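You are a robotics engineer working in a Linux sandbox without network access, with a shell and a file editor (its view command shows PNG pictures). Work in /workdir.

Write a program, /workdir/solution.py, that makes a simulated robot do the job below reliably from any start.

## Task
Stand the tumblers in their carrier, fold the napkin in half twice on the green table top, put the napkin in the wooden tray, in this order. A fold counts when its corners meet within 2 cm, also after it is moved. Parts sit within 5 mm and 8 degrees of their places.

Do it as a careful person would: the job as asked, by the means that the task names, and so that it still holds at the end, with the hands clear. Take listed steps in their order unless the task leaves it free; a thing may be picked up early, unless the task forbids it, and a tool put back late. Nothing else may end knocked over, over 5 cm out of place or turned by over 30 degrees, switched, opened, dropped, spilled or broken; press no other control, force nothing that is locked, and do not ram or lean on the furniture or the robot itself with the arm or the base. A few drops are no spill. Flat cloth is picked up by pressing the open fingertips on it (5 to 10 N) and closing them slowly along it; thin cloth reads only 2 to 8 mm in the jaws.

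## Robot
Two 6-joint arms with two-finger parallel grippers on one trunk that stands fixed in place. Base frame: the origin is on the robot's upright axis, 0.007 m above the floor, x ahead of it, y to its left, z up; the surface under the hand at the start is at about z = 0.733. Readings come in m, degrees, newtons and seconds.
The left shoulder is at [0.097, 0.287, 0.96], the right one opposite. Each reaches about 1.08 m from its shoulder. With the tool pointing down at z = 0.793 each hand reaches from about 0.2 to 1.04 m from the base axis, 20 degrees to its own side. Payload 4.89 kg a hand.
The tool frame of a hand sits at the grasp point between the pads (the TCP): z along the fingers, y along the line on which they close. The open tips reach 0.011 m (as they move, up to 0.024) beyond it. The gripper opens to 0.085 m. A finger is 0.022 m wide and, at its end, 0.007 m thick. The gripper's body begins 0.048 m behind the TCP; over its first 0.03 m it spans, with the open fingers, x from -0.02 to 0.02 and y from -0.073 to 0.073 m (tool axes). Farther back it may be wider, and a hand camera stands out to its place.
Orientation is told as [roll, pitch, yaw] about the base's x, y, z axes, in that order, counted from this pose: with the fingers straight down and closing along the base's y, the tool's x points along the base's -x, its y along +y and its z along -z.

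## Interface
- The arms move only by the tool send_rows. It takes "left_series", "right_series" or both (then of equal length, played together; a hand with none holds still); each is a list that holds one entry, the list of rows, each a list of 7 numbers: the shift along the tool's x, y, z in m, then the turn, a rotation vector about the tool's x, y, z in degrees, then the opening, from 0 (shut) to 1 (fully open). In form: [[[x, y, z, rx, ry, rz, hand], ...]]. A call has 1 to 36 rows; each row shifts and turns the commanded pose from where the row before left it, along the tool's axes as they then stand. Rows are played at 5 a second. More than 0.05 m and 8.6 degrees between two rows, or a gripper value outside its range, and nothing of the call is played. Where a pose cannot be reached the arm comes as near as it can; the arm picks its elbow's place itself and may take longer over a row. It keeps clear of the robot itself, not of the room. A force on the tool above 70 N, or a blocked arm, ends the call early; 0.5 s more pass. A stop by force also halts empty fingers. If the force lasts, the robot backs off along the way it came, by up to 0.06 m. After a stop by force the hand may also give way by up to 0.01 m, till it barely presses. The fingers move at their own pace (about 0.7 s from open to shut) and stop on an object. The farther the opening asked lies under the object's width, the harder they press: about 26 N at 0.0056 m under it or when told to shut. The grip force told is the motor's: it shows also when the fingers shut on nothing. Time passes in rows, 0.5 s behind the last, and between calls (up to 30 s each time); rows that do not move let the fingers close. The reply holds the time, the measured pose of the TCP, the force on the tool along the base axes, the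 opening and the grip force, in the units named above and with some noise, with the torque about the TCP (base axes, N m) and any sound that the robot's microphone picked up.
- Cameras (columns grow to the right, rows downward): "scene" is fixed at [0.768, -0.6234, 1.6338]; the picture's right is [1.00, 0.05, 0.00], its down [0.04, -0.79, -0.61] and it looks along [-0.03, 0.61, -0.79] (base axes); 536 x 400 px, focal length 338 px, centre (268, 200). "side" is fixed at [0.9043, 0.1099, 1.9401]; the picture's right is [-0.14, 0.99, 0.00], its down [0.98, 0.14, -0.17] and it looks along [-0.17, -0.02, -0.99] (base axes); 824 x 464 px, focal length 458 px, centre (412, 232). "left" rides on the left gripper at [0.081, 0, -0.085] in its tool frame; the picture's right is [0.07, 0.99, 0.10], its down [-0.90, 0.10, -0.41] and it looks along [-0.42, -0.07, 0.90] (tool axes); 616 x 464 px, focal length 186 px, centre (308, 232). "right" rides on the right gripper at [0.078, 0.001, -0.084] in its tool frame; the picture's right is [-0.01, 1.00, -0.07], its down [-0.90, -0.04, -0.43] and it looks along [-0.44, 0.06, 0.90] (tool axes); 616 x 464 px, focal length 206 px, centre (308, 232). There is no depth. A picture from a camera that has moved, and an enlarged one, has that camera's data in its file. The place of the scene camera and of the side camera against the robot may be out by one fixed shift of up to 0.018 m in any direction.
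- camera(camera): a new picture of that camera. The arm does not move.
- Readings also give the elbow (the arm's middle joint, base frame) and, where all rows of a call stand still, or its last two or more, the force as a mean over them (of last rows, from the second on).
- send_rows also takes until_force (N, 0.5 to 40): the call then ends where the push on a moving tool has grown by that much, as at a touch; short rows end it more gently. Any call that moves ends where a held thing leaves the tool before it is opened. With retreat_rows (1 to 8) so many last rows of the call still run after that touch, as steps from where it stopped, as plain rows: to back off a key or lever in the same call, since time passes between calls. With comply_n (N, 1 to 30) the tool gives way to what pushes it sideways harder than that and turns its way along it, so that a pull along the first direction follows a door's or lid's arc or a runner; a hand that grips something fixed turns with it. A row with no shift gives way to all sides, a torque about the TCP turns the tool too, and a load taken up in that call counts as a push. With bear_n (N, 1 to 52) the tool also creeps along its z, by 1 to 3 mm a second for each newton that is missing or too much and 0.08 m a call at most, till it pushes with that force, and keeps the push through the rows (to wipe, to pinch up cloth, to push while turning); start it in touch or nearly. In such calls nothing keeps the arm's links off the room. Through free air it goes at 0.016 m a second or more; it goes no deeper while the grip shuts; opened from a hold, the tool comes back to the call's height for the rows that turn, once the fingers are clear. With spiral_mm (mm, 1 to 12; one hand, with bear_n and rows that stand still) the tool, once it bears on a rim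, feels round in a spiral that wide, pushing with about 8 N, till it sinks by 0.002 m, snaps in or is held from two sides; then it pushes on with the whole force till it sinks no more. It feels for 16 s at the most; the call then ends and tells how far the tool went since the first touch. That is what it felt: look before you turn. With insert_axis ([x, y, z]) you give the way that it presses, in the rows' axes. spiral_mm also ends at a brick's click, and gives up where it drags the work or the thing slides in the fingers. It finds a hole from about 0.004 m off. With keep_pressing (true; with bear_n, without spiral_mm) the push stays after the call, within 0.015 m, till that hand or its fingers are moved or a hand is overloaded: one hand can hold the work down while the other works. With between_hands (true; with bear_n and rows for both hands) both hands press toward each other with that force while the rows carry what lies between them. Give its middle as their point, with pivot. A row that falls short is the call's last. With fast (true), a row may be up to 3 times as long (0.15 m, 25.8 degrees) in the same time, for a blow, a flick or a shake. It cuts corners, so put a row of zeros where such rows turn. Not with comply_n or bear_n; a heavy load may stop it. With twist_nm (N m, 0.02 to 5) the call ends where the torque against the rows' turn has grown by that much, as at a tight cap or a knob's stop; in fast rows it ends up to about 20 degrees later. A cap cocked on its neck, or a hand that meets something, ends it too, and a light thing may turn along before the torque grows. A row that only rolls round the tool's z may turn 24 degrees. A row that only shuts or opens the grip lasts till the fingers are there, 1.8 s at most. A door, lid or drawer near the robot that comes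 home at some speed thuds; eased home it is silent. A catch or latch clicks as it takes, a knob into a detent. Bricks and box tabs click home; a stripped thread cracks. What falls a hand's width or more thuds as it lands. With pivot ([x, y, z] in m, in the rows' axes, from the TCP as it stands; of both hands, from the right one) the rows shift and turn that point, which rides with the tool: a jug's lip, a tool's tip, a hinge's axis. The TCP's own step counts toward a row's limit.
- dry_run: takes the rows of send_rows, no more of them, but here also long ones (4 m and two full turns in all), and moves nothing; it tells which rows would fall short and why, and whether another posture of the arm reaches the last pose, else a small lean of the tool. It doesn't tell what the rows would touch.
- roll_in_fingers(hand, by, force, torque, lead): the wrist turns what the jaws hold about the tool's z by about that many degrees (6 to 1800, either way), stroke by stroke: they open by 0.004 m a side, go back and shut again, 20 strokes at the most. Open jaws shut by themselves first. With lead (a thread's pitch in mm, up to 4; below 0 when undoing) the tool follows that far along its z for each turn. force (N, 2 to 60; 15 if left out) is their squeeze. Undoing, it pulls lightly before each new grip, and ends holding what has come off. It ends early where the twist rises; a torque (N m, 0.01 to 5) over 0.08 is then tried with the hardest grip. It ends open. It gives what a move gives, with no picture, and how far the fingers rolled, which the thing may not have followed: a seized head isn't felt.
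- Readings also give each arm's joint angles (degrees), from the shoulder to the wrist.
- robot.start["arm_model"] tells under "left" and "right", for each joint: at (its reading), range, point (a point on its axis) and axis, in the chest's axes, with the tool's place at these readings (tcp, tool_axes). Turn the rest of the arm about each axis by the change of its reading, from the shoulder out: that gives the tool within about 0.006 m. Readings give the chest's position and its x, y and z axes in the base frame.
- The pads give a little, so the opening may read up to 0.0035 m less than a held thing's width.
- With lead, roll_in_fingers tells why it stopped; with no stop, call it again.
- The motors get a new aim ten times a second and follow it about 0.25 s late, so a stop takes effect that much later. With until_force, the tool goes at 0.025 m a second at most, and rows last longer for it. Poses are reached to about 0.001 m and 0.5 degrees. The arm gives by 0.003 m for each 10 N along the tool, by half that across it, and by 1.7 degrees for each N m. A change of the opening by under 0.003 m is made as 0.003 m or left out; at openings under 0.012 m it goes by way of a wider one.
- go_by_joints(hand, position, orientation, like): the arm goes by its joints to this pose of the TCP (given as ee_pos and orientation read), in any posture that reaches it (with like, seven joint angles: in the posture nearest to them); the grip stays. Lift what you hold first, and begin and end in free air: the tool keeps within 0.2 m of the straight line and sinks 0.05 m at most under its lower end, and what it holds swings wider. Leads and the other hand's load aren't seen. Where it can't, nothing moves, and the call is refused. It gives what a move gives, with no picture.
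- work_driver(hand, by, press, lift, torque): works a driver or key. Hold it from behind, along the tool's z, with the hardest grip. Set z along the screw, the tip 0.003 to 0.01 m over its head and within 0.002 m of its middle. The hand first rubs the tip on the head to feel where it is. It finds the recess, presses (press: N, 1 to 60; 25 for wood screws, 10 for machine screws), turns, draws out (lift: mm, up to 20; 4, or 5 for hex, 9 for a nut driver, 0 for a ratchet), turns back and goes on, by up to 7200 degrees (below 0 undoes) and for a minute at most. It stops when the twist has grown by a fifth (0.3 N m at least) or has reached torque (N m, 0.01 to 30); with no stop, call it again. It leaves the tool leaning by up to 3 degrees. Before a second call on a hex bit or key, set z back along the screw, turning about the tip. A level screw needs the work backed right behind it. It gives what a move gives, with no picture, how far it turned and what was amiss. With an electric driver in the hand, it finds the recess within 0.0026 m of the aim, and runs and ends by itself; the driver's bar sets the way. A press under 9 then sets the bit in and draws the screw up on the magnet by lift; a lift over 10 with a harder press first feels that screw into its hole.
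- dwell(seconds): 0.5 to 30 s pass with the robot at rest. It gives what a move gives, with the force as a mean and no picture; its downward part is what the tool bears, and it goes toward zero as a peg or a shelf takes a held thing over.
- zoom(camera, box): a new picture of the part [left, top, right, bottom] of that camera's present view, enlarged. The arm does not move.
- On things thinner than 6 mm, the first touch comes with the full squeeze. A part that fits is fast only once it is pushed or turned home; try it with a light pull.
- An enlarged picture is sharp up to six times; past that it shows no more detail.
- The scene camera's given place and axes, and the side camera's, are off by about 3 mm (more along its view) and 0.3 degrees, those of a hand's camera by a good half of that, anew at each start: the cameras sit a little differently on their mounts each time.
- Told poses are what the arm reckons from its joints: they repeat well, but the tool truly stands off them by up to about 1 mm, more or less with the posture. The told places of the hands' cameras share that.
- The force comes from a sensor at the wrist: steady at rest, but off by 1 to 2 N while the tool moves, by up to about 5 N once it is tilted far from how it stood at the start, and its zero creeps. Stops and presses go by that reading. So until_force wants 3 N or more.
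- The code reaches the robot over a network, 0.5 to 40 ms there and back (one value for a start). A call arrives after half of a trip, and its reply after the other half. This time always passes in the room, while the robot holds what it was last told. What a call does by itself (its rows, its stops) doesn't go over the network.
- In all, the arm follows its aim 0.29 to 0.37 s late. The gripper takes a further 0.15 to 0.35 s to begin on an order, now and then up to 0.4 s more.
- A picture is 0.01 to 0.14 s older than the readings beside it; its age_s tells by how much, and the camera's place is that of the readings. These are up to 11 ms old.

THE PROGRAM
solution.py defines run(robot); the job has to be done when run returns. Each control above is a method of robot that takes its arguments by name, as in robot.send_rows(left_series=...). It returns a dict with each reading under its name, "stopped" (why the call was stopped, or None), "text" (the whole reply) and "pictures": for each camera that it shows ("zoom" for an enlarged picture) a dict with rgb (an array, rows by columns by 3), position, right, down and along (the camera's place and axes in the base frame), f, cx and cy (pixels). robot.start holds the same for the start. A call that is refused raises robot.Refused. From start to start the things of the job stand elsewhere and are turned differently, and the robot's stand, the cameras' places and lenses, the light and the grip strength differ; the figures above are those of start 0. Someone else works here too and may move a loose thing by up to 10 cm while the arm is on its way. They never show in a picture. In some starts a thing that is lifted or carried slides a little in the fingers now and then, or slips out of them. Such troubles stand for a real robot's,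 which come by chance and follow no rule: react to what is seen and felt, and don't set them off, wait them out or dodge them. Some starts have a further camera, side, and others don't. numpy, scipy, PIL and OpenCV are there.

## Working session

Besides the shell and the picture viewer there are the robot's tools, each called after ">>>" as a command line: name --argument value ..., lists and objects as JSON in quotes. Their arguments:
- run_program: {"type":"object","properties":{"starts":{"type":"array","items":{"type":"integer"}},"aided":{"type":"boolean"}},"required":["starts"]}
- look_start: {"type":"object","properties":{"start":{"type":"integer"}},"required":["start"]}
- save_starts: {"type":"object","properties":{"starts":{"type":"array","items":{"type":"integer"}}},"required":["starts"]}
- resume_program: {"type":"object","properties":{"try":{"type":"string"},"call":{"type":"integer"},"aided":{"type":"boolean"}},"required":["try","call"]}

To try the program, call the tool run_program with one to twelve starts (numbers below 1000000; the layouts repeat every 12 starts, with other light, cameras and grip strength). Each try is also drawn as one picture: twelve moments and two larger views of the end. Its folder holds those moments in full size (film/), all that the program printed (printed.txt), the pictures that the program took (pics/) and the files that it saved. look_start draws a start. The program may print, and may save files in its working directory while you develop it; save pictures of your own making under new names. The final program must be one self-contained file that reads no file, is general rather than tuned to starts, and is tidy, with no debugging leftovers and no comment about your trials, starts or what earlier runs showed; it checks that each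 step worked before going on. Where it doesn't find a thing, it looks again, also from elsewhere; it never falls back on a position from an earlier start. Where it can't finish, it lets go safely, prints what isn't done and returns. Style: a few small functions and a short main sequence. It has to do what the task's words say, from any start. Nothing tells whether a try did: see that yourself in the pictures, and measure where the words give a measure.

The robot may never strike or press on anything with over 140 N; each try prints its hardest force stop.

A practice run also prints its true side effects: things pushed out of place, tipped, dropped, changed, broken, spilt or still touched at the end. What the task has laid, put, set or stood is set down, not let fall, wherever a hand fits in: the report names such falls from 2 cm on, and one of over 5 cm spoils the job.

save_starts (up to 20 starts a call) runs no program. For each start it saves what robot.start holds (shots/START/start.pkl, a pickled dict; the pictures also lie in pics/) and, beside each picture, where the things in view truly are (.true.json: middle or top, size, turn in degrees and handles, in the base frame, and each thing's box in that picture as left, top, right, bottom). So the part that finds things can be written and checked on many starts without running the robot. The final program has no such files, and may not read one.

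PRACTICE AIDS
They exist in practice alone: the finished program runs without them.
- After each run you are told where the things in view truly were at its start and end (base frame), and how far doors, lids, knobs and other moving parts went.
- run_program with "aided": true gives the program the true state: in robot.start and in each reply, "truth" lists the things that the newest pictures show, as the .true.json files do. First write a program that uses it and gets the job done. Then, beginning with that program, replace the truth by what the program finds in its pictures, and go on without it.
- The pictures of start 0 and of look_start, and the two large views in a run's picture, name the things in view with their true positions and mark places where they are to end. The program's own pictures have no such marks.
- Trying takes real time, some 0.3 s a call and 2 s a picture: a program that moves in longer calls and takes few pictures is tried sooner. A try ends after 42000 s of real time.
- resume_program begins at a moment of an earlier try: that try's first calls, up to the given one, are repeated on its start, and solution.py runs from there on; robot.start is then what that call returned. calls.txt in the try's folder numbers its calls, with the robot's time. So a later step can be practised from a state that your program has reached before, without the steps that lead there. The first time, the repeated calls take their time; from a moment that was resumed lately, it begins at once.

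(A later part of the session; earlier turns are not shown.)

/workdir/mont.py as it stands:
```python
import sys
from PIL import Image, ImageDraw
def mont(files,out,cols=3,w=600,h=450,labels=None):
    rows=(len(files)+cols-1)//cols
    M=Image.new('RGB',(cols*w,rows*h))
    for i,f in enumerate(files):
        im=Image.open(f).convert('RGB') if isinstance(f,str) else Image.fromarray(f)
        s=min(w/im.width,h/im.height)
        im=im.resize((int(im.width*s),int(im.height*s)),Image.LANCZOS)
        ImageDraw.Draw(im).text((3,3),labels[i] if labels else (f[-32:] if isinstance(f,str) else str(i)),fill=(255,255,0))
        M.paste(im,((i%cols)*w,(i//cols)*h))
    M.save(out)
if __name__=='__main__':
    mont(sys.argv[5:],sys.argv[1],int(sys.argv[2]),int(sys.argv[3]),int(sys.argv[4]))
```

View /workdir/v/scenes.png

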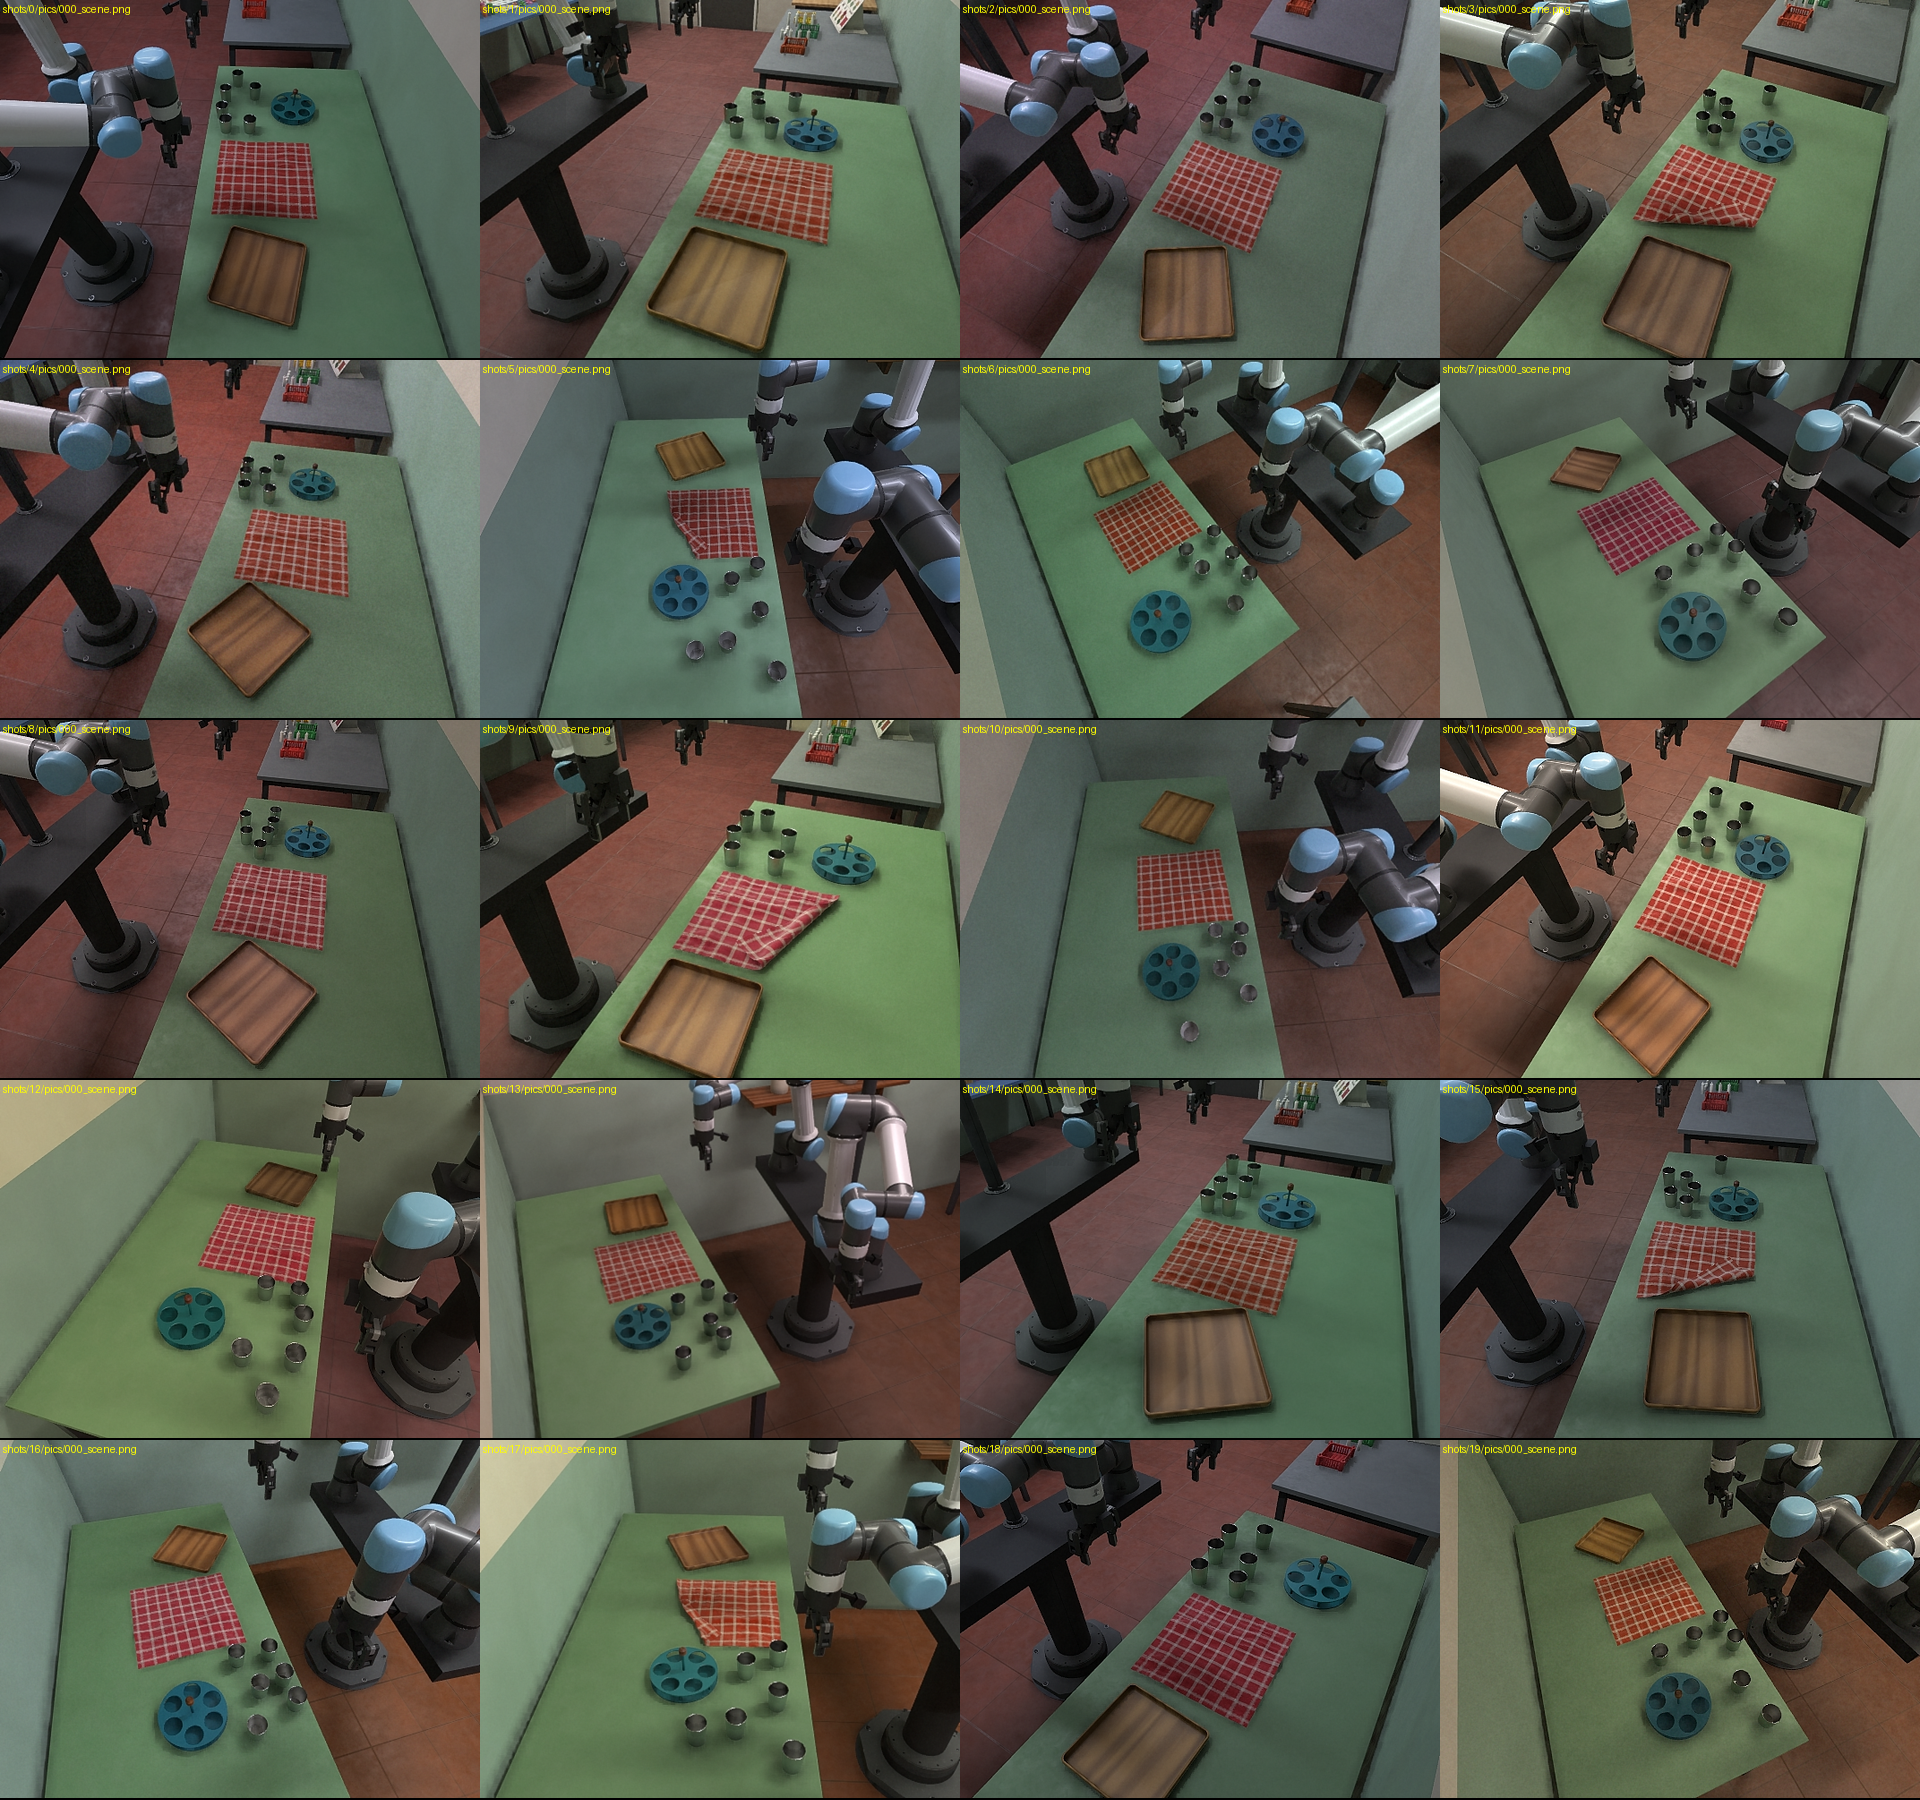

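View /workdir/v/sides.png

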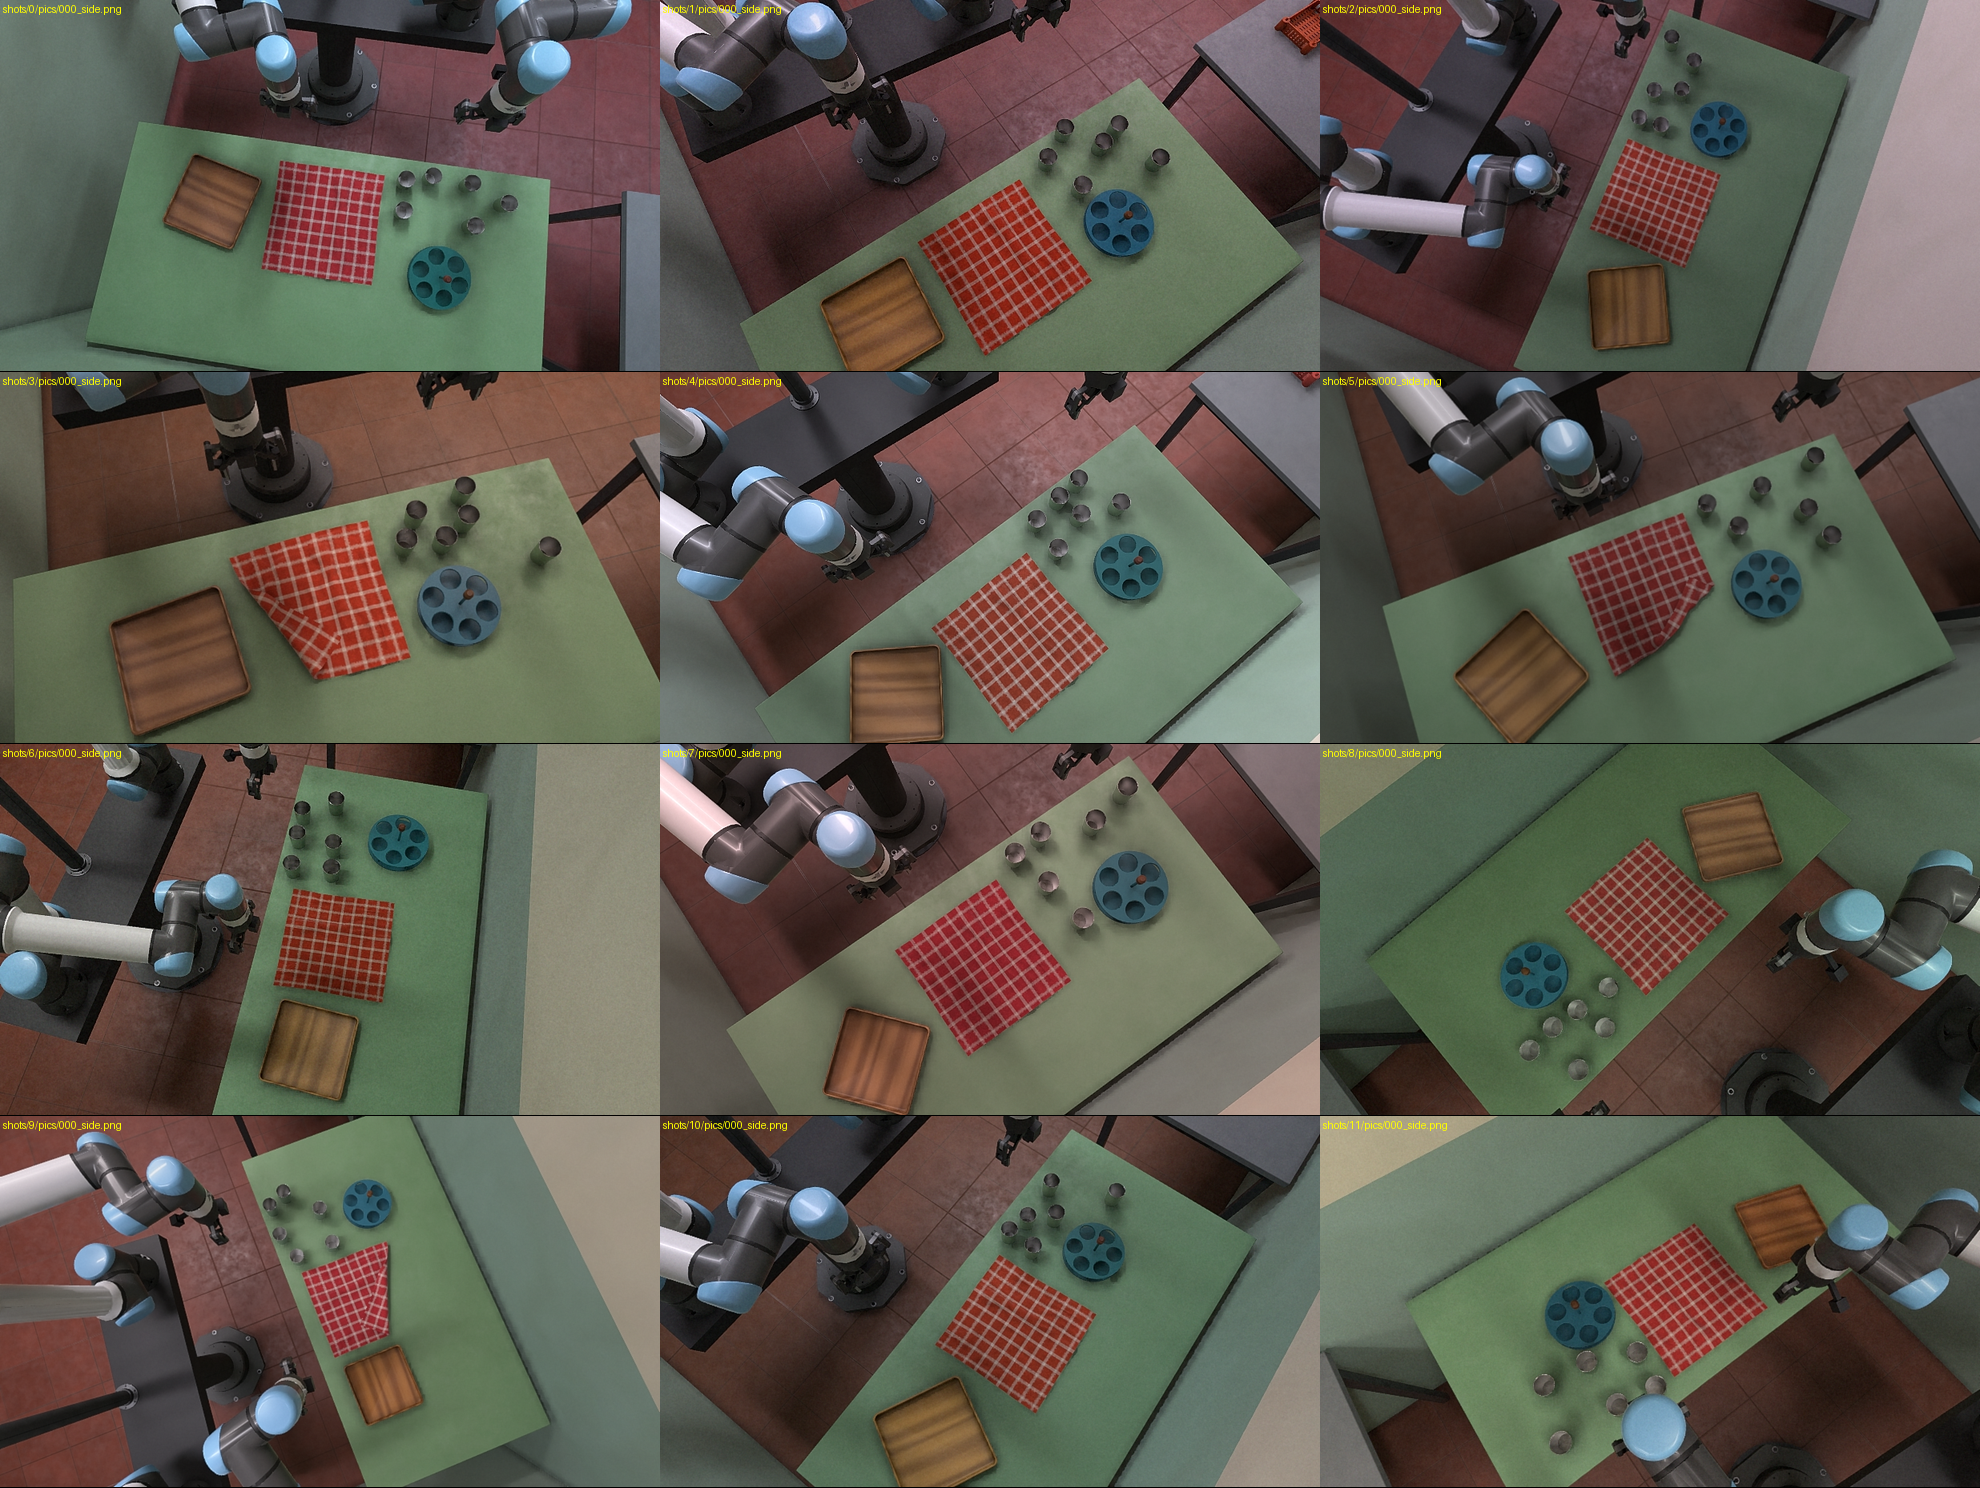

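```bash
cd /workdir
cat > solution.py <<'E'
import numpy as np, pickle, time
from scipy.spatial.transform import Rotation as Rot
DOWN = np.diag([-1.0, 1.0, -1.0])
def rot(r): return Rot.from_euler('xyz', r, degrees=True).as_matrix() @ DOWN
def run(robot):
    st = robot.start
    cur = {h: [np.array(st[h+'_ee_pos']), rot(st[h+'_orientation'])] for h in ('left','right')}
    log=[]
    def move(h, p, r=(0,0,0), g=1, **kw):
        p0, R0 = cur[h]; R1 = rot(r); p=np.array(p,float)
        rv = Rot.from_matrix(R0.T@R1).as_rotvec(degrees=True)
        n = int(max(np.linalg.norm(p-p0)/0.045, np.linalg.norm(rv)/8, 0))+1
        rows=[]; R=R0
        for i in range(n):
            rows.append([*(R.T@(p-p0)/n), *(rv/n), g]); R = R@Rot.from_rotvec(rv/n,degrees=True).as_matrix()
        t=time.time()
        rep = robot.send_rows(**{h+'_series':[np.array(rows).tolist()]}, **kw)
        cur[h]=[p,R1]
        print('move',h,p,r,time.time()-t,list(rep.get('pictures',{}))); print(rep['text'])
        log.append(rep)
        return rep
    def cam(c):
        t=time.time(); rep=robot.camera(camera=c); log.append(rep); print('cam',time.time()-t, rep.keys(), rep['text']); return rep
    T = st['truth']; print(T)
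    if isinstance(T,dict): T=T['things']
    car=[t for t in T if t['name']=='tumbler carrier'][0]
    nap=[t for t in T if t['name']=='napkin'][0]
    tum=[t for t in T if t['name']=='steel tea tumbler']
    z=car['foot_top_z'][0]
    c=np.mean([t['centre'] for t in tum],0)
    move('left',[c[0]+0.08,c[1],z+0.25],(0,25,0)); cam('left')
    move('left',[c[0]+0.08,c[1],z+0.16],(0,0,0)); cam('left')
    c=tum[0]['centre']
    move('left',[c[0],c[1],z+0.12],(0,0,0)); cam('left')
    c=car['centre']
    move('left',[c[0],c[1],z+0.22],(0,0,0)); cam('left')
    move('left',[c[0]+0.05,c[1],z+0.16],(0,0,0)); cam('left')
    r=robot.zoom(camera='left',box=[154,50,462,282]); log.append(r); print(r['text'],{k:(v if k!='rgb' else v.shape) for k,v in r['pictures']['zoom'].items()})
    move('left',[c[0]-0.15,c[1],z+0.16],(0,-40,0)); cam('left')
    move('left',[0.55,0.45,z+0.3],(0,0,0))
    c=nap['centre']
    move('right',[c[0]+0.08,c[1],z+0.25],(0,0,0)); cam('right')
    move('right',[c[0]+0.1,c[1]-0.05,z+0.12],(0,0,0)); cam('right')
    move('right',[0.55,-0.2,z+0.3],(0,0,0))
    r=robot.zoom(camera='scene',box=[150,60,450,285]); log.append(r); print(r['text'],{k:(v if k!='rgb' else v.shape) for k,v in r['pictures']['zoom'].items()})
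    for h,y in (('right',0.2),('right',-0.1),('left',0.2),('left',-0.1)):
        p0,R0=cur[h]
        rows=[[*(R0.T@(np.array([0.85,y,z+0.0])-p0)),0,0,0,1]]+[[-0.02,0,0,0,0,0,1]]*20
        print(h,y,robot.dry_run(**{h+'_series':[np.array(rows).tolist()]}))
    pickle.dump(log,open('log.pkl','wb'))
E
```

```text
(no output)
```

>>> run_program --starts '[3]' --aided true

```text
start 3: the program ran to its end; ended at 21 s after 24 calls; force stops 0; side effects: none; picture: runs/002_start3/film.png
truly, at the start (base frame, m): tumbler carrier middle [0.892, 0.333, 0.792], turned -178.0 degrees; steel tea tumbler middle [0.654, 0.296, 0.77], turned 33.0 degrees; steel tea tumbler middle [0.694, 0.414, 0.77], turned -177.0 degrees; steel tea tumbler middle [0.617, 0.432, 0.77], turned -35.0 degrees; steel tea tumbler middle [0.721, 0.251, 0.77], turned -113.0 degrees; steel tea tumbler middle [0.736, 0.343, 0.77], turned -83.0 degrees; steel tea tumbler middle [0.818, 0.57, 0.77], turned 51.0 degrees; napkin middle [0.802, 0.025, 0.739], its own corners [[0.625, 0.186, 0.736], [0.647, -0.171, 0.739], [0.9, 0.051, 0.738], [0.981, 0.191, 0.736]], 83% lying open; green table top top [0.925, 0.015, 0.736], turned -89.0 degrees; tea tray top [0.859, -0.317, 0.741], turned -82.0 degrees
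truly, at the end (base frame, m): tumbler carrier middle [0.892, 0.333, 0.792], turned -178.0 degrees; steel tea tumbler middle [0.654, 0.296, 0.77], turned 33.0 degrees; steel tea tumbler middle [0.694, 0.414, 0.77], turned -177.0 degrees; steel tea tumbler middle [0.617, 0.432, 0.77], turned -35.0 degrees; steel tea tumbler middle [0.721, 0.251, 0.77], turned -113.0 degrees; steel tea tumbler middle [0.736, 0.343, 0.77], turned -83.0 degrees; steel tea tumbler middle [0.818, 0.57, 0.77], turned 51.0 degrees; napkin middle [0.802, 0.025, 0.739], its own corners [[0.625, 0.186, 0.736], [0.647, -0.171, 0.739], [0.9, 0.051, 0.738], [0.981, 0.191, 0.736]], 83% lying open; green table top top [0.925, 0.015, 0.736], turned -89.0 degrees; tea tray top [0.859, -0.317, 0.741], turned -82.0 degrees
0.625, 0.186, 0.736], [0.647, -0.171, 0.739], [0.976, -0.034, 0.755]], 'top_z': 0.765, 'own_corners': [[0.625, 0.186, 0.736], [0.647, -0.171, 0.739], [0.9, 0.051, 0.738], [0.981, 0.191, 0.736]], 'lies_open': 0.83}, {'name': 'green table top', 'top': [0.925, 0.015, 0.736], 'size': [1.38, 0.7], 'yaw': -89.0}, {'name': 'tea tray', 'top': [0.859, -0.317, 0.741], 'size': [0.254, 0.254], 'yaw': -82.0}], 'pictures': {}}
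left -0.1 {'stopped': None, 'text': 'left hand would fall short: row 1, 2, 3, 4, 5, 6, 7, 8, 9, 10, 11, 12, 13, 14, 15, 16, 17, 18, 19, 20, 21 (row 1: joint 3 at its end (1 is at the shoulder); short by 0.024 m and 0.0 degrees; no clear posture reaches the last pose from here)', 'left hand would fall short': 'row 1, 2, 3, 4, 5, 6, 7, 8, 9, 10, 11, 12, 13, 14, 15, 16, 17, 18, 19, 20, 21 (row 1: joint 3 at its end (1 is at the shoulder); short by 0.024 m and 0.0 degrees; no clear posture reaches the last pose from here)', 'truth': [{'name': 'tumbler carrier', 'centre': [0.892, 0.333, 0.792], 'size': [0.188, 0.188, 0.112], 'yaw': -178.0, 'tilt': 0, 'foot_top_z': [0.736, 0.848]}, {'name': 'steel tea tumbler', 'centre': [0.654, 0.296, 0.77], 'size': [0.053, 0.051, 0.068], 'yaw': 33.0, 'tilt': 0, 'foot_top_z': [0.736, 0.804]}, {'name': 'steel tea tumbler', 'centre': [0.694, 0.414, 0.77], 'size': [0.053, 0.051, 0.068], 'yaw': -177.0, 'tilt': 0, 'foot_top_z': [0.736, 0.804]}, {'name': 'steel tea tumbler', 'centre': [0.617, 0.432, 0.77], 'size': [0.053, 0.051, 0.068], 'yaw': -35.0, 'tilt': 0, 'foot_top_z': [0.736, 0.804]}, {'name': 'steel tea tumbler', 'centre': [0.721, 0.251, 0.77], 'size': [0.053, 0.051, 0.068], 'yaw': -113.0, 'tilt': 0, 'foot_top_z': [0.736, 0.804]}, {'name': 'steel tea tumbler', 'centre': [0.736, 0.343, 0.77], 'size': [0.053, 0.051, 0.068], 'yaw': -83.0, 'tilt': 0, 'foot_top_z': [0.736, 0.804]}, {'name': 'steel tea tumbler', 'centre': [0.818, 0.57, 0.77], 'size': [0.053, 0.051, 0.068], 'yaw': 51.0, 'tilt': 0, 'foot_top_z': [0.736, 0.804]}, {'name': 'napkin', 'centre': [0.802, 0.025, 0.739], 'corners': [[0.981, 0.191, 0.736], [0.625, 0.186, 0.736], [0.647, -0.171, 0.739], [0.976, -0.034, 0.755]], 'top_z': 0.765, 'own_corners': [[0.625, 0.186, 0.736], [0.647, -0.171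, 0.739], [0.9, 0.051, 0.738], [0.981, 0.191, 0.736]], 'lies_open': 0.83}, {'name': 'green table top', 'top': [0.925, 0.015, 0.736], 'size': [1.38, 0.7], 'yaw': -89.0}, {'name': 'tea tray', 'top': [0.859, -0.317, 0.741], 'size': [0.254, 0.254], 'yaw': -82.0}], 'pictures': {}}
```

```bash
cd /workdir/runs/002_start3; ls . pics film; cat calls.txt | cut -c1-200; cut -c1-400 printed.txt | grep -v "^right_\|^chest\|left_elbow\|left_wrist\|left_grip" | head -70
```

```text
.:
calls.txt
film
film.png
log.pkl
pics
printed.txt
solution.py

film:
00_0s.png
01_0s.png
02_6s.png
03_6s.png
04_6s.png
05_13s.png
06_13s.png
07_18s.png
08_18s.png
09_18s.png
10_21s.png
11_21s.png

pics:
000_left.json
000_left.png
000_right.json
000_right.png
000_scene.json
000_scene.png
000_side.json
000_side.png
002_left.json
002_left.png
004_left.json
004_left.png
007_left.json
007_left.png
009_left.json
009_left.png
011_left.json
011_left.png
012_zoom.json
012_zoom.png
015_left.json
015_left.png
018_right.json
018_right.png
021_right.json
021_right.png
023_zoom.json
023_zoom.png
1 2.7 s send_rows
2 2.7 s camera
3 4.9 s send_rows
4 4.9 s camera
5 6.3 s send_rows
6 6.3 s camera
7 8.1 s send_rows
8 8.1 s camera
9 10.0 s send_rows
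10 10.0 s camera
11 10.0 s zoom
12 12.7 s send_rows
13 12.7 s camera
14 14.5 s send_rows
15 16.4 s send_rows
16 16.4 s camera
17 17.8 s send_rows
18 17.8 s camera
19 21.2 s send_rows
20 21.2 s zoom
21 21.2 s dry_run
22 21.2 s dry_run
23 21.2 s dry_run
24 21.2 s dry_run
[{'name': 'tumbler carrier', 'centre': [0.892, 0.333, 0.792], 'size': [0.188, 0.188, 0.112], 'yaw': -178.0, 'tilt': 0, 'foot_top_z': [0.736, 0.848]}, {'name': 'steel tea tumbler', 'centre': [0.654, 0.296, 0.77], 'size': [0.053, 0.051, 0.068], 'yaw': 33.0, 'tilt': 0, 'foot_top_z': [0.736, 0.804]}, {'name': 'steel tea tumbler', 'centre': [0.694, 0.414, 0.77], 'size': [0.053, 0.051, 0.068], 'yaw': -1
move left [0.78666667 0.38433333 0.986     ] (0, 25, 0) 1.6015896797180176 []
time: 2.7
left_ee_pos: [0.7862, 0.3848, 0.9865]
left_orientation: [0.1, 25.2, 0.1]
left_force: [-0.5, -0.2, -0.3]
left_joint angles: [-6.8, 52.6, 0.0, 33.0, 60.6, 93.0, -6.1]
left joints allow a turn about the tool's z of: [160.0, -180.0]
cam 0.4177393913269043 dict_keys(['stopped', 'text', 'taken', 'truth', 'pictures']) taken
move left [0.78666667 0.38433333 0.896     ] (0, 0, 0) 1.3470535278320312 []
time: 4.9
left_ee_pos: [0.7866, 0.3836, 0.896]
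left_orientation: [-0.1, 0.2, 0.1]
left_force: [0.0, 0.4, -0.1]
left_joint angles: [-7.8, 37.3, 0.0, 76.7, 113.8, 90.0, -7.7]
left joints allow a turn about the tool's z of: [160.0, -180.0]
cam 0.41530895233154297 dict_keys(['stopped', 'text', 'taken', 'truth', 'pictures']) taken
move left [0.654 0.296 0.856] (0, 0, 0) 0.8521027565002441 []
time: 6.3
left_ee_pos: [0.6539, 0.296, 0.8561]
left_orientation: [0.0, 0.0, 0.1]
left_force: [1.1, 0.6, 0.2]
left_joint angles: [-0.9, 25.8, 0.0, 102.7, 128.6, 90.0, -0.8]
left joints allow a turn about the tool's z of: [170.0, -170.0]
cam 0.4899601936340332 dict_keys(['stopped', 'text', 'taken', 'truth', 'pictures']) taken
move left [0.892 0.333 0.956] (0, 0, 0) 1.1685397624969482 []
time: 8.1
left_ee_pos: [0.8922, 0.3329, 0.9565]
left_orientation: [-0.1, 0.3, 0.1]
left_force: [-0.2, 0.4, -0.2]
left_joint angles: [-3.3, 52.2, 0.0, 40.9, 92.8, 89.9, -3.2]
left joints allow a turn about the tool's z of: [170.0, -170.0]
cam 0.4433329105377197 dict_keys(['stopped', 'text', 'taken', 'truth', 'pictures']) taken
move left [0.942 0.333 0.896] (0, 0, 0) 1.0430200099945068 []
time: 10.0
left_ee_pos: [0.9413, 0.3336, 0.897]
left_orientation: [-0.1, 0.2, 0.1]
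left_force: [0.6, 0.3, 0.1]
left_joint angles: [-3.1, 64.6, 0.0, 25.8, 90.3, 89.9, -3.0]
left joints allow a turn about the tool's z of: [170.0, -170.0]
cam 0.4001643657684326 dict_keys(['stopped', 'text', 'taken', 'truth', 'pictures']) taken
2.00 times; it has an f, cx and cy of its own {'position': array([0.8655, 0.3385, 0.9811]), 'right': array([-0.0318,  0.9967, -0.0743]), 'down': array([0.8773, 0.0635, 0.4757]), 'along': array([ 0.4788, -0.0501, -0.8765]), 'f': 426.1, 'cx': 308.0, 'cy': 364.0, 'age_s': 0.055, 'rgb': (464, 616, 3)}
move left [0.742 0.333 0.896] (0, -40, 0) 1.5544774532318115 []
time: 12.7
left_ee_pos: [0.7425, 0.3326, 0.8959]
left_orientation: [0.1, -40.1, -0.1]
left_force: [1.0, 1.1, -0.6]
left_joint angles: [-5.1, 29.0, 0.0, 114.3, 183.3, 86.8, -3.9]
left joints allow a turn about the tool's z of: [170.0, -180.0]
cam 0.5019407272338867 dict_keys(['stopped', 'text', 'taken', 'truth', 'pictures']) taken
move left [0.55  0.45  1.036] (0, 0, 0) 1.1333601474761963 []
time: 14.5
left_ee_pos: [0.5504, 0.45, 1.0368]
left_orientation: [-0.3, -0.4, 0.1]
left_force: [0.0, -0.1, 0.1]
left_joint angles: [-19.5, -0.8, 0.0, 106.6, 106.1, 89.6, -19.4]
left joints allow a turn about the tool's z of: [150.0, -190.0]
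move right [0.882 0.025 0.986] (0, 0, 0) 1.3313276767730713 []
time: 16.4
left_ee_pos: [0.5509, 0.45, 1.0365]
left_orientation: [-0.2, -0.1, 0.1]
left_force: [0.4, 0.7, -0.3]
left_joint angles: [-19.4, -0.6, 0.0, 106.4, 105.8, 89.8, -19.3]
right hand out of reach, approached as far as the arm can: row 6 (row 6: joint 3 at its end (1 is at the shoulder); short by 0.013 m and 0.0 degrees)
right joints allow a turn about the tool's z of: [150.0, -190.0]
cam 0.4108591079711914 dict_keys(['stopped', 'text', 'taken', 'truth', 'pictures']) taken
move right [ 0.902 -0.025  0.856] (0, 0, 0) 0.9717180728912354 []
time: 17.8
left_ee_pos: [0.5508, 0.4498, 1.0366]
left_orientation: [-0.2, -0.1, 0.1]
```

```bash
cd /workdir; P=runs/002_start3/pics; python3 mont.py v/a.png 3 616 464 $P/002_left.png $P/004_left.png $P/007_left.png $P/009_left.png $P/012_zoom.png $P/015_left.png $P/018_right.png $P/021_right.png $P/023_zoom.png; grep -o "^\(left\|right\) -\?0.[12] {'stopped': None, 'text': '[^']*'" runs/002_start3/printed.txt
```

```text
right 0.2 {'stopped': None, 'text': 'right hand would fall short: row 1, 2, 3, 4, 5, 6, 7, 8, 9, 10, 11, 12, 13, 14, 15, 16, 17, 18, 19, 20, 21 (row 1: joint 3 at its end (1 is at the shoulder); short by 0.033 m and 0.0 degrees; no clear posture reaches the last pose from here)'
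right -0.1 {'stopped': None, 'text': 'right hand would fall short: row 9, 10, 11, 12, 13, 14, 15, 16, 17, 18, 19, 20, 21 (row 9: joint 3 at its end (1 is at the shoulder); short by 0.022 m and 0.0 degrees; no clear posture reaches the last pose from here)'
left 0.2 {'stopped': None, 'text': 'left hand would fall short: row 7, 8, 9, 10, 11, 12, 13, 14, 15, 16, 17, 18, 19, 20, 21 (row 7: joint 3 at its end (1 is at the shoulder); short by 0.01 m and 0.0 degrees; no clear posture reaches the last pose from here)'
left -0.1 {'stopped': None, 'text': 'left hand would fall short: row 1, 2, 3, 4, 5, 6, 7, 8, 9, 10, 11, 12, 13, 14, 15, 16, 17, 18, 19, 20, 21 (row 1: joint 3 at its end (1 is at the shoulder); short by 0.024 m and 0.0 degrees; no clear posture reaches the last pose from here)'
```

View /workdir/v/a.png

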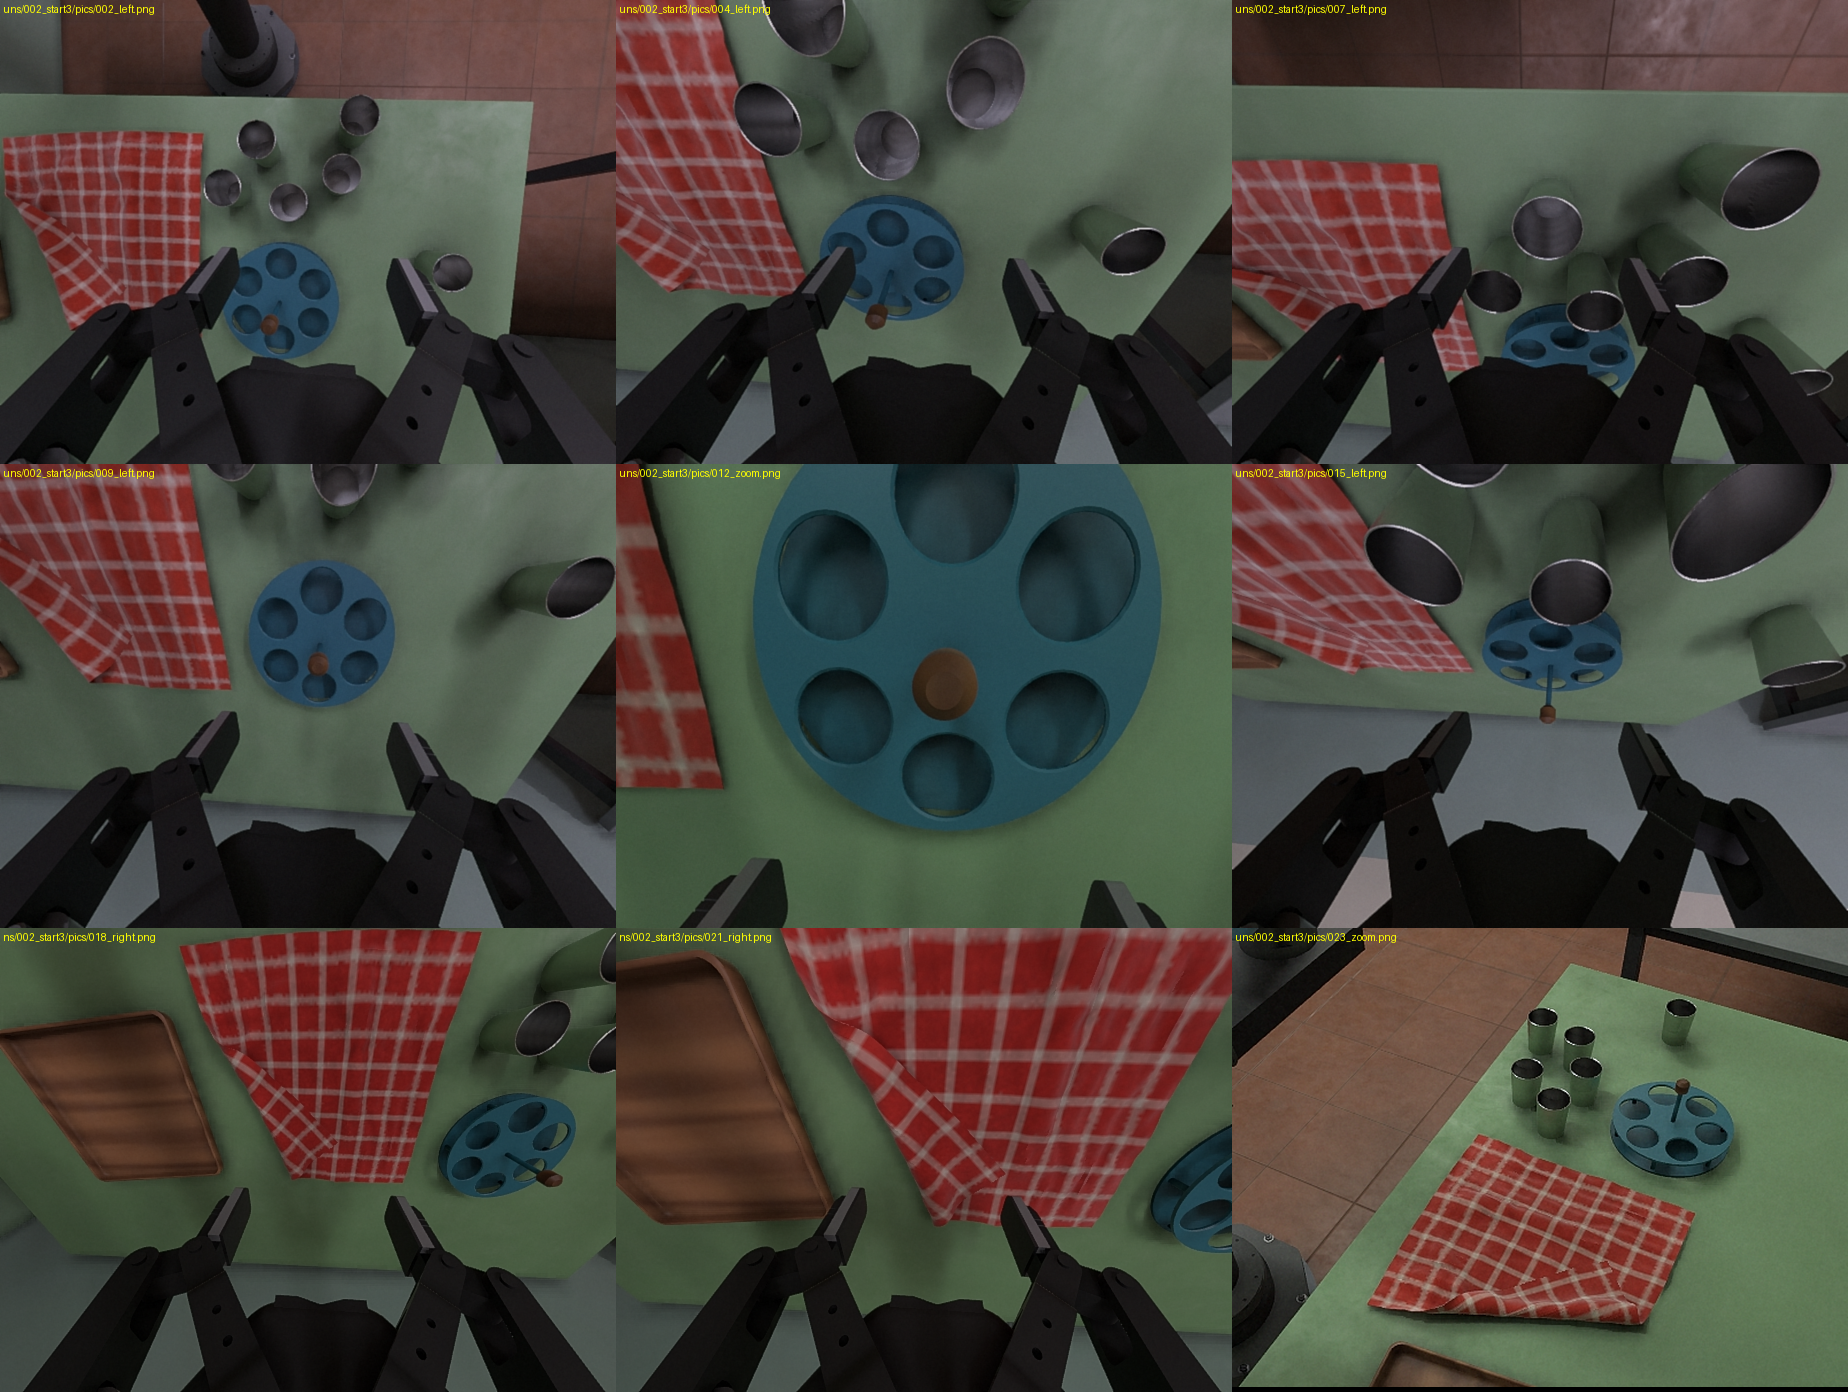

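```bash
cd /workdir; grep "right_ee_pos\|^move right\|right_ori" runs/002_start3/printed.txt | tail -9; mkdir -p dev; cat > dev/lib0.py <<'E'
import numpy as np, pickle, time, cv2
from scipy.spatial.transform import Rotation as Rot
DOWN = np.diag([-1.0, 1.0, -1.0])
LOG=open('log.txt','w')
np.set_printoptions(precision=3,suppress=True,linewidth=200)
def log(*a): print(*a,file=LOG,flush=True)
def rot(r): return Rot.from_euler('xyz', r, degrees=True).as_matrix() @ DOWN
def attitude(yaw, lean=0.0, toward=None):
    toward = yaw if toward is None else toward
    t=np.radians(toward)
    return Rot.from_rotvec(np.array([np.sin(t),-np.cos(t),0])*lean,degrees=True).as_matrix()@rot([0,0,yaw])
def tipreach(w):
    s=(w/2-0.005)/0.05715
    return 0.024-0.05715*(1-np.sqrt(1-s*s))
def stretch(h,p,R):
    s=1 if h=='left' else -1
    w=np.array(p)-0.242*R[:,2]-[0.06,0.42*s,0.96]
    a=np.arctan2(w[1],w[0])+s*np.arcsin(0.1335/np.hypot(w[0],w[1]))
    n=np.array([-np.sin(a),np.cos(a),0])
    ax=np.cross(R[:,2],n); ax/=np.linalg.norm(ax)
    q=w-0.0998*ax; q-=n*(q@n)
    return np.linalg.norm(q)
class Bot:
    def __init__(s,robot):
        s.r=robot; s.last=robot.start; s.n=0
        if 'left_ee_pos' not in s.last: s.last=robot.dwell(seconds=0.5)
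        s.g={h:min(1,s.last[h+'_grip_width']/0.085) if s.last[h+'_grip_force']<5 else 0 for h in ('left','right')}
    def pose(s,h): return np.array(s.last[h+'_ee_pos']),rot(s.last[h+'_orientation'])
    def play(s,paths,**kw):
        n=len(next(iter(paths.values())))
        for k in range(0,n,36):
            a={}
            for h,path in paths.items():
                p0,R0=s.pose(h); rows=[]
                for p,R,g in path[k:k+36]:
                    rows.append([*(R0.T@(p-p0)),*Rot.from_matrix(R0.T@R).as_rotvec(degrees=True),g]); p0,R0=p,R; s.g[h]=g
                a[h+'_series']=[np.array(rows).tolist()]
            t=time.time()
            s.last=s.r.send_rows(**a,**kw)
            extra=[l for l in s.last['text'].split('\n') if not l.startswith(('time','left_','right_','chest')) and 'joints allow' not in l]
            log('t',s.last['time'],'real %.1f'%(time.time()-t),kw,*[(h,s.last[h+'_ee_pos'],s.last[h+'_force'],s.last[h+'_grip_width']) for h in paths],s.last['stopped'],extra)
        return s.last
    def move(s,goals,step=0.04,**kw):
        n=1
        for h,(p,R,g) in goals.items():
            p0,R0=s.pose(h)
            n=max(n,int(max(np.linalg.norm(p-p0)/step,Rot.from_matrix(R0.T@R).magnitude()/np.radians(8)))+1)
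        paths={}
        for h,(p,R,g) in goals.items():
            p0,R0=s.pose(h); rv=Rot.from_matrix(R0.T@R).as_rotvec()
            paths[h]=[(p0+(p-p0)*u,R0@Rot.from_rotvec(rv*u).as_matrix(),s.g[h] if g is None else g) for u in np.arange(1,n+1)/n]
        return s.play(paths,**kw)
    def grip(s,hands,gs,**kw):
        return s.play({h:[(*s.pose(h),g) for g in gs] for h in hands},**kw)
    def snap(s,cam,centre=None,rad=0.3,tag=''):
        if centre is None: rep=s.r.camera(camera=cam); pic=rep['pictures'][cam]
        else:
            if not hasattr(s,'fixed'): s.fixed={}
            if cam not in s.fixed: s.fixed[cam]=s.r.start['pictures'].get(cam) or s.r.camera(camera=cam)['pictures'][cam]
            c=s.fixed[cam]; d=np.array(centre)-c['position']; z=d@c['along']
            u=c['cx']+c['f']*(d@c['right'])/z; v=c['cy']+c['f']*(d@c['down'])/z; r=c['f']*rad/z
            H,W=c['rgb'].shape[:2]
            rep=s.r.zoom(camera=cam,box=[int(max(0,u-r)),int(max(0,v-r*.75)),int(min(W,u+r)),int(min(H,v+r*.75))]); pic=rep['pictures']['zoom']
        s.n+=1; cv2.imwrite('d%02d_%s.jpg'%(s.n,tag),pic['rgb'][:,:,::-1])
        s.truth=rep.get('truth')
        if s.truth:
            n=s.thing('napkin')
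            if n: log('SNAP',s.n,tag,np.array(n['own_corners']).tolist(),n['top_z'],n['lies_open'])
        return pic
    def thing(s,name):
        l=[t for t in s.truth if t['name']==name]
        return l[0] if l else None
def pinch(b,grips,zt,w=0.04,force=7):
    g=w/0.085
    b.move({h:(np.array([*xy,zt+0.06])-R[:,2]*tipreach(w),R,g) for h,(xy,R) in grips.items()})
    b.move({h:(np.array([*xy,zt+0.022])-R[:,2]*tipreach(w),R,g) for h,(xy,R) in grips.items()})
    for h,(xy,R) in grips.items():
        b.move({h:(np.array([*xy,zt-0.01])-R[:,2]*tipreach(w),R,g)},step=0.004,until_force=4)
        b.grip([h],[g,g]+list(np.linspace(g,0,9))+[0,0],bear_n=force)
E
cat > dev/e1.py <<'E'
def run(robot):
    b=Bot(robot); b.truth=robot.start['truth']
    nap=b.thing('napkin'); zt=b.thing('green table top')['top'][2]
    C=np.array(nap['own_corners'])[:,:2]  # nearL nearR farR farL
    mid=[*C.mean(0),zt+0.05]
    u=(C[3]-C[0]+C[2]-C[1]); L=np.linalg.norm(u)/2; u/=2*L; v=np.array([-u[1],u[0]])
    yaw=np.degrees(np.arctan2(u[1],u[0]))
    b.snap('scene',mid,tag='start')
    ins=0.015; side=0.035
    G={'left':C[0]+u*ins-v*side,'right':C[1]+u*ins+v*side}
    pinch(b,{h:(G[h],attitude(yaw)) for h in G},zt)
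    b.snap('scene',mid,tag='pinched'); b.snap('right',tag='pinched')
    r=L/2-ins
    def arc(a0,a1):
        paths={h:[] for h in G}
        for a in np.linspace(a0,a1,9)[1:]:
            for h in G:
                R=attitude(yaw,40*a/180)
                tip=np.array([*(G[h]+u*r*(1-np.cos(np.radians(a)))),zt+0.012*a/180+0.8*r*np.sin(np.radians(a))])
                paths[h].append((tip-R[:,2]*0.024,R,0))
        b.play(paths)
    for a in (0,45,90,135):
        arc(a,a+45); b.snap('scene',mid,tag='a%d'%(a+45))
        if a==45: b.snap('right')
    b.snap('right')
    b.grip(list(G),[.1,.2,.3,.4,.4])
    b.snap('scene',mid,tag='open')
    b.move({h:(b.pose(h)[0]+[0,0,0.08],b.pose(h)[1],None) for h in G},step=0.015)
    b.move({h:(b.pose(h)[0]+[-0.25,0,0.1],b.pose(h)[1],None) for h in G})
    b.snap('scene',mid,tag='end'); b.snap('side',mid,tag='end')
E
cat dev/lib0.py dev/e1.py > solution.py
cat > show.sh <<'E'
#!/bin/bash
# show.sh RUN_PREFIX [cols w h] : montage of the debug pictures
d=$(ls -d runs/$1* | tail -1); python3 mont.py v/a.png ${2:-4} ${3:-480} ${4:-360} $d/d[0-9]*.jpg
E
chmod +x show.sh
```

```text
move right [0.882 0.025 0.986] (0, 0, 0) 1.3313276767730713 []
right_ee_pos: [0.8294, 0.0083, 0.9928]
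right_orientation: [0.1, -0.3, 0.0]
move right [ 0.902 -0.025  0.856] (0, 0, 0) 0.9717180728912354 []
right_ee_pos: [0.8503, -0.0418, 0.8636]
right_orientation: [0.1, -0.2, 0.0]
move right [ 0.55  -0.2    1.036] (0, 0, 0) 1.9720077514648438 []
right_ee_pos: [0.4979, -0.2175, 1.0413]
right_orientation: [0.0, -0.2, 0.0]
```

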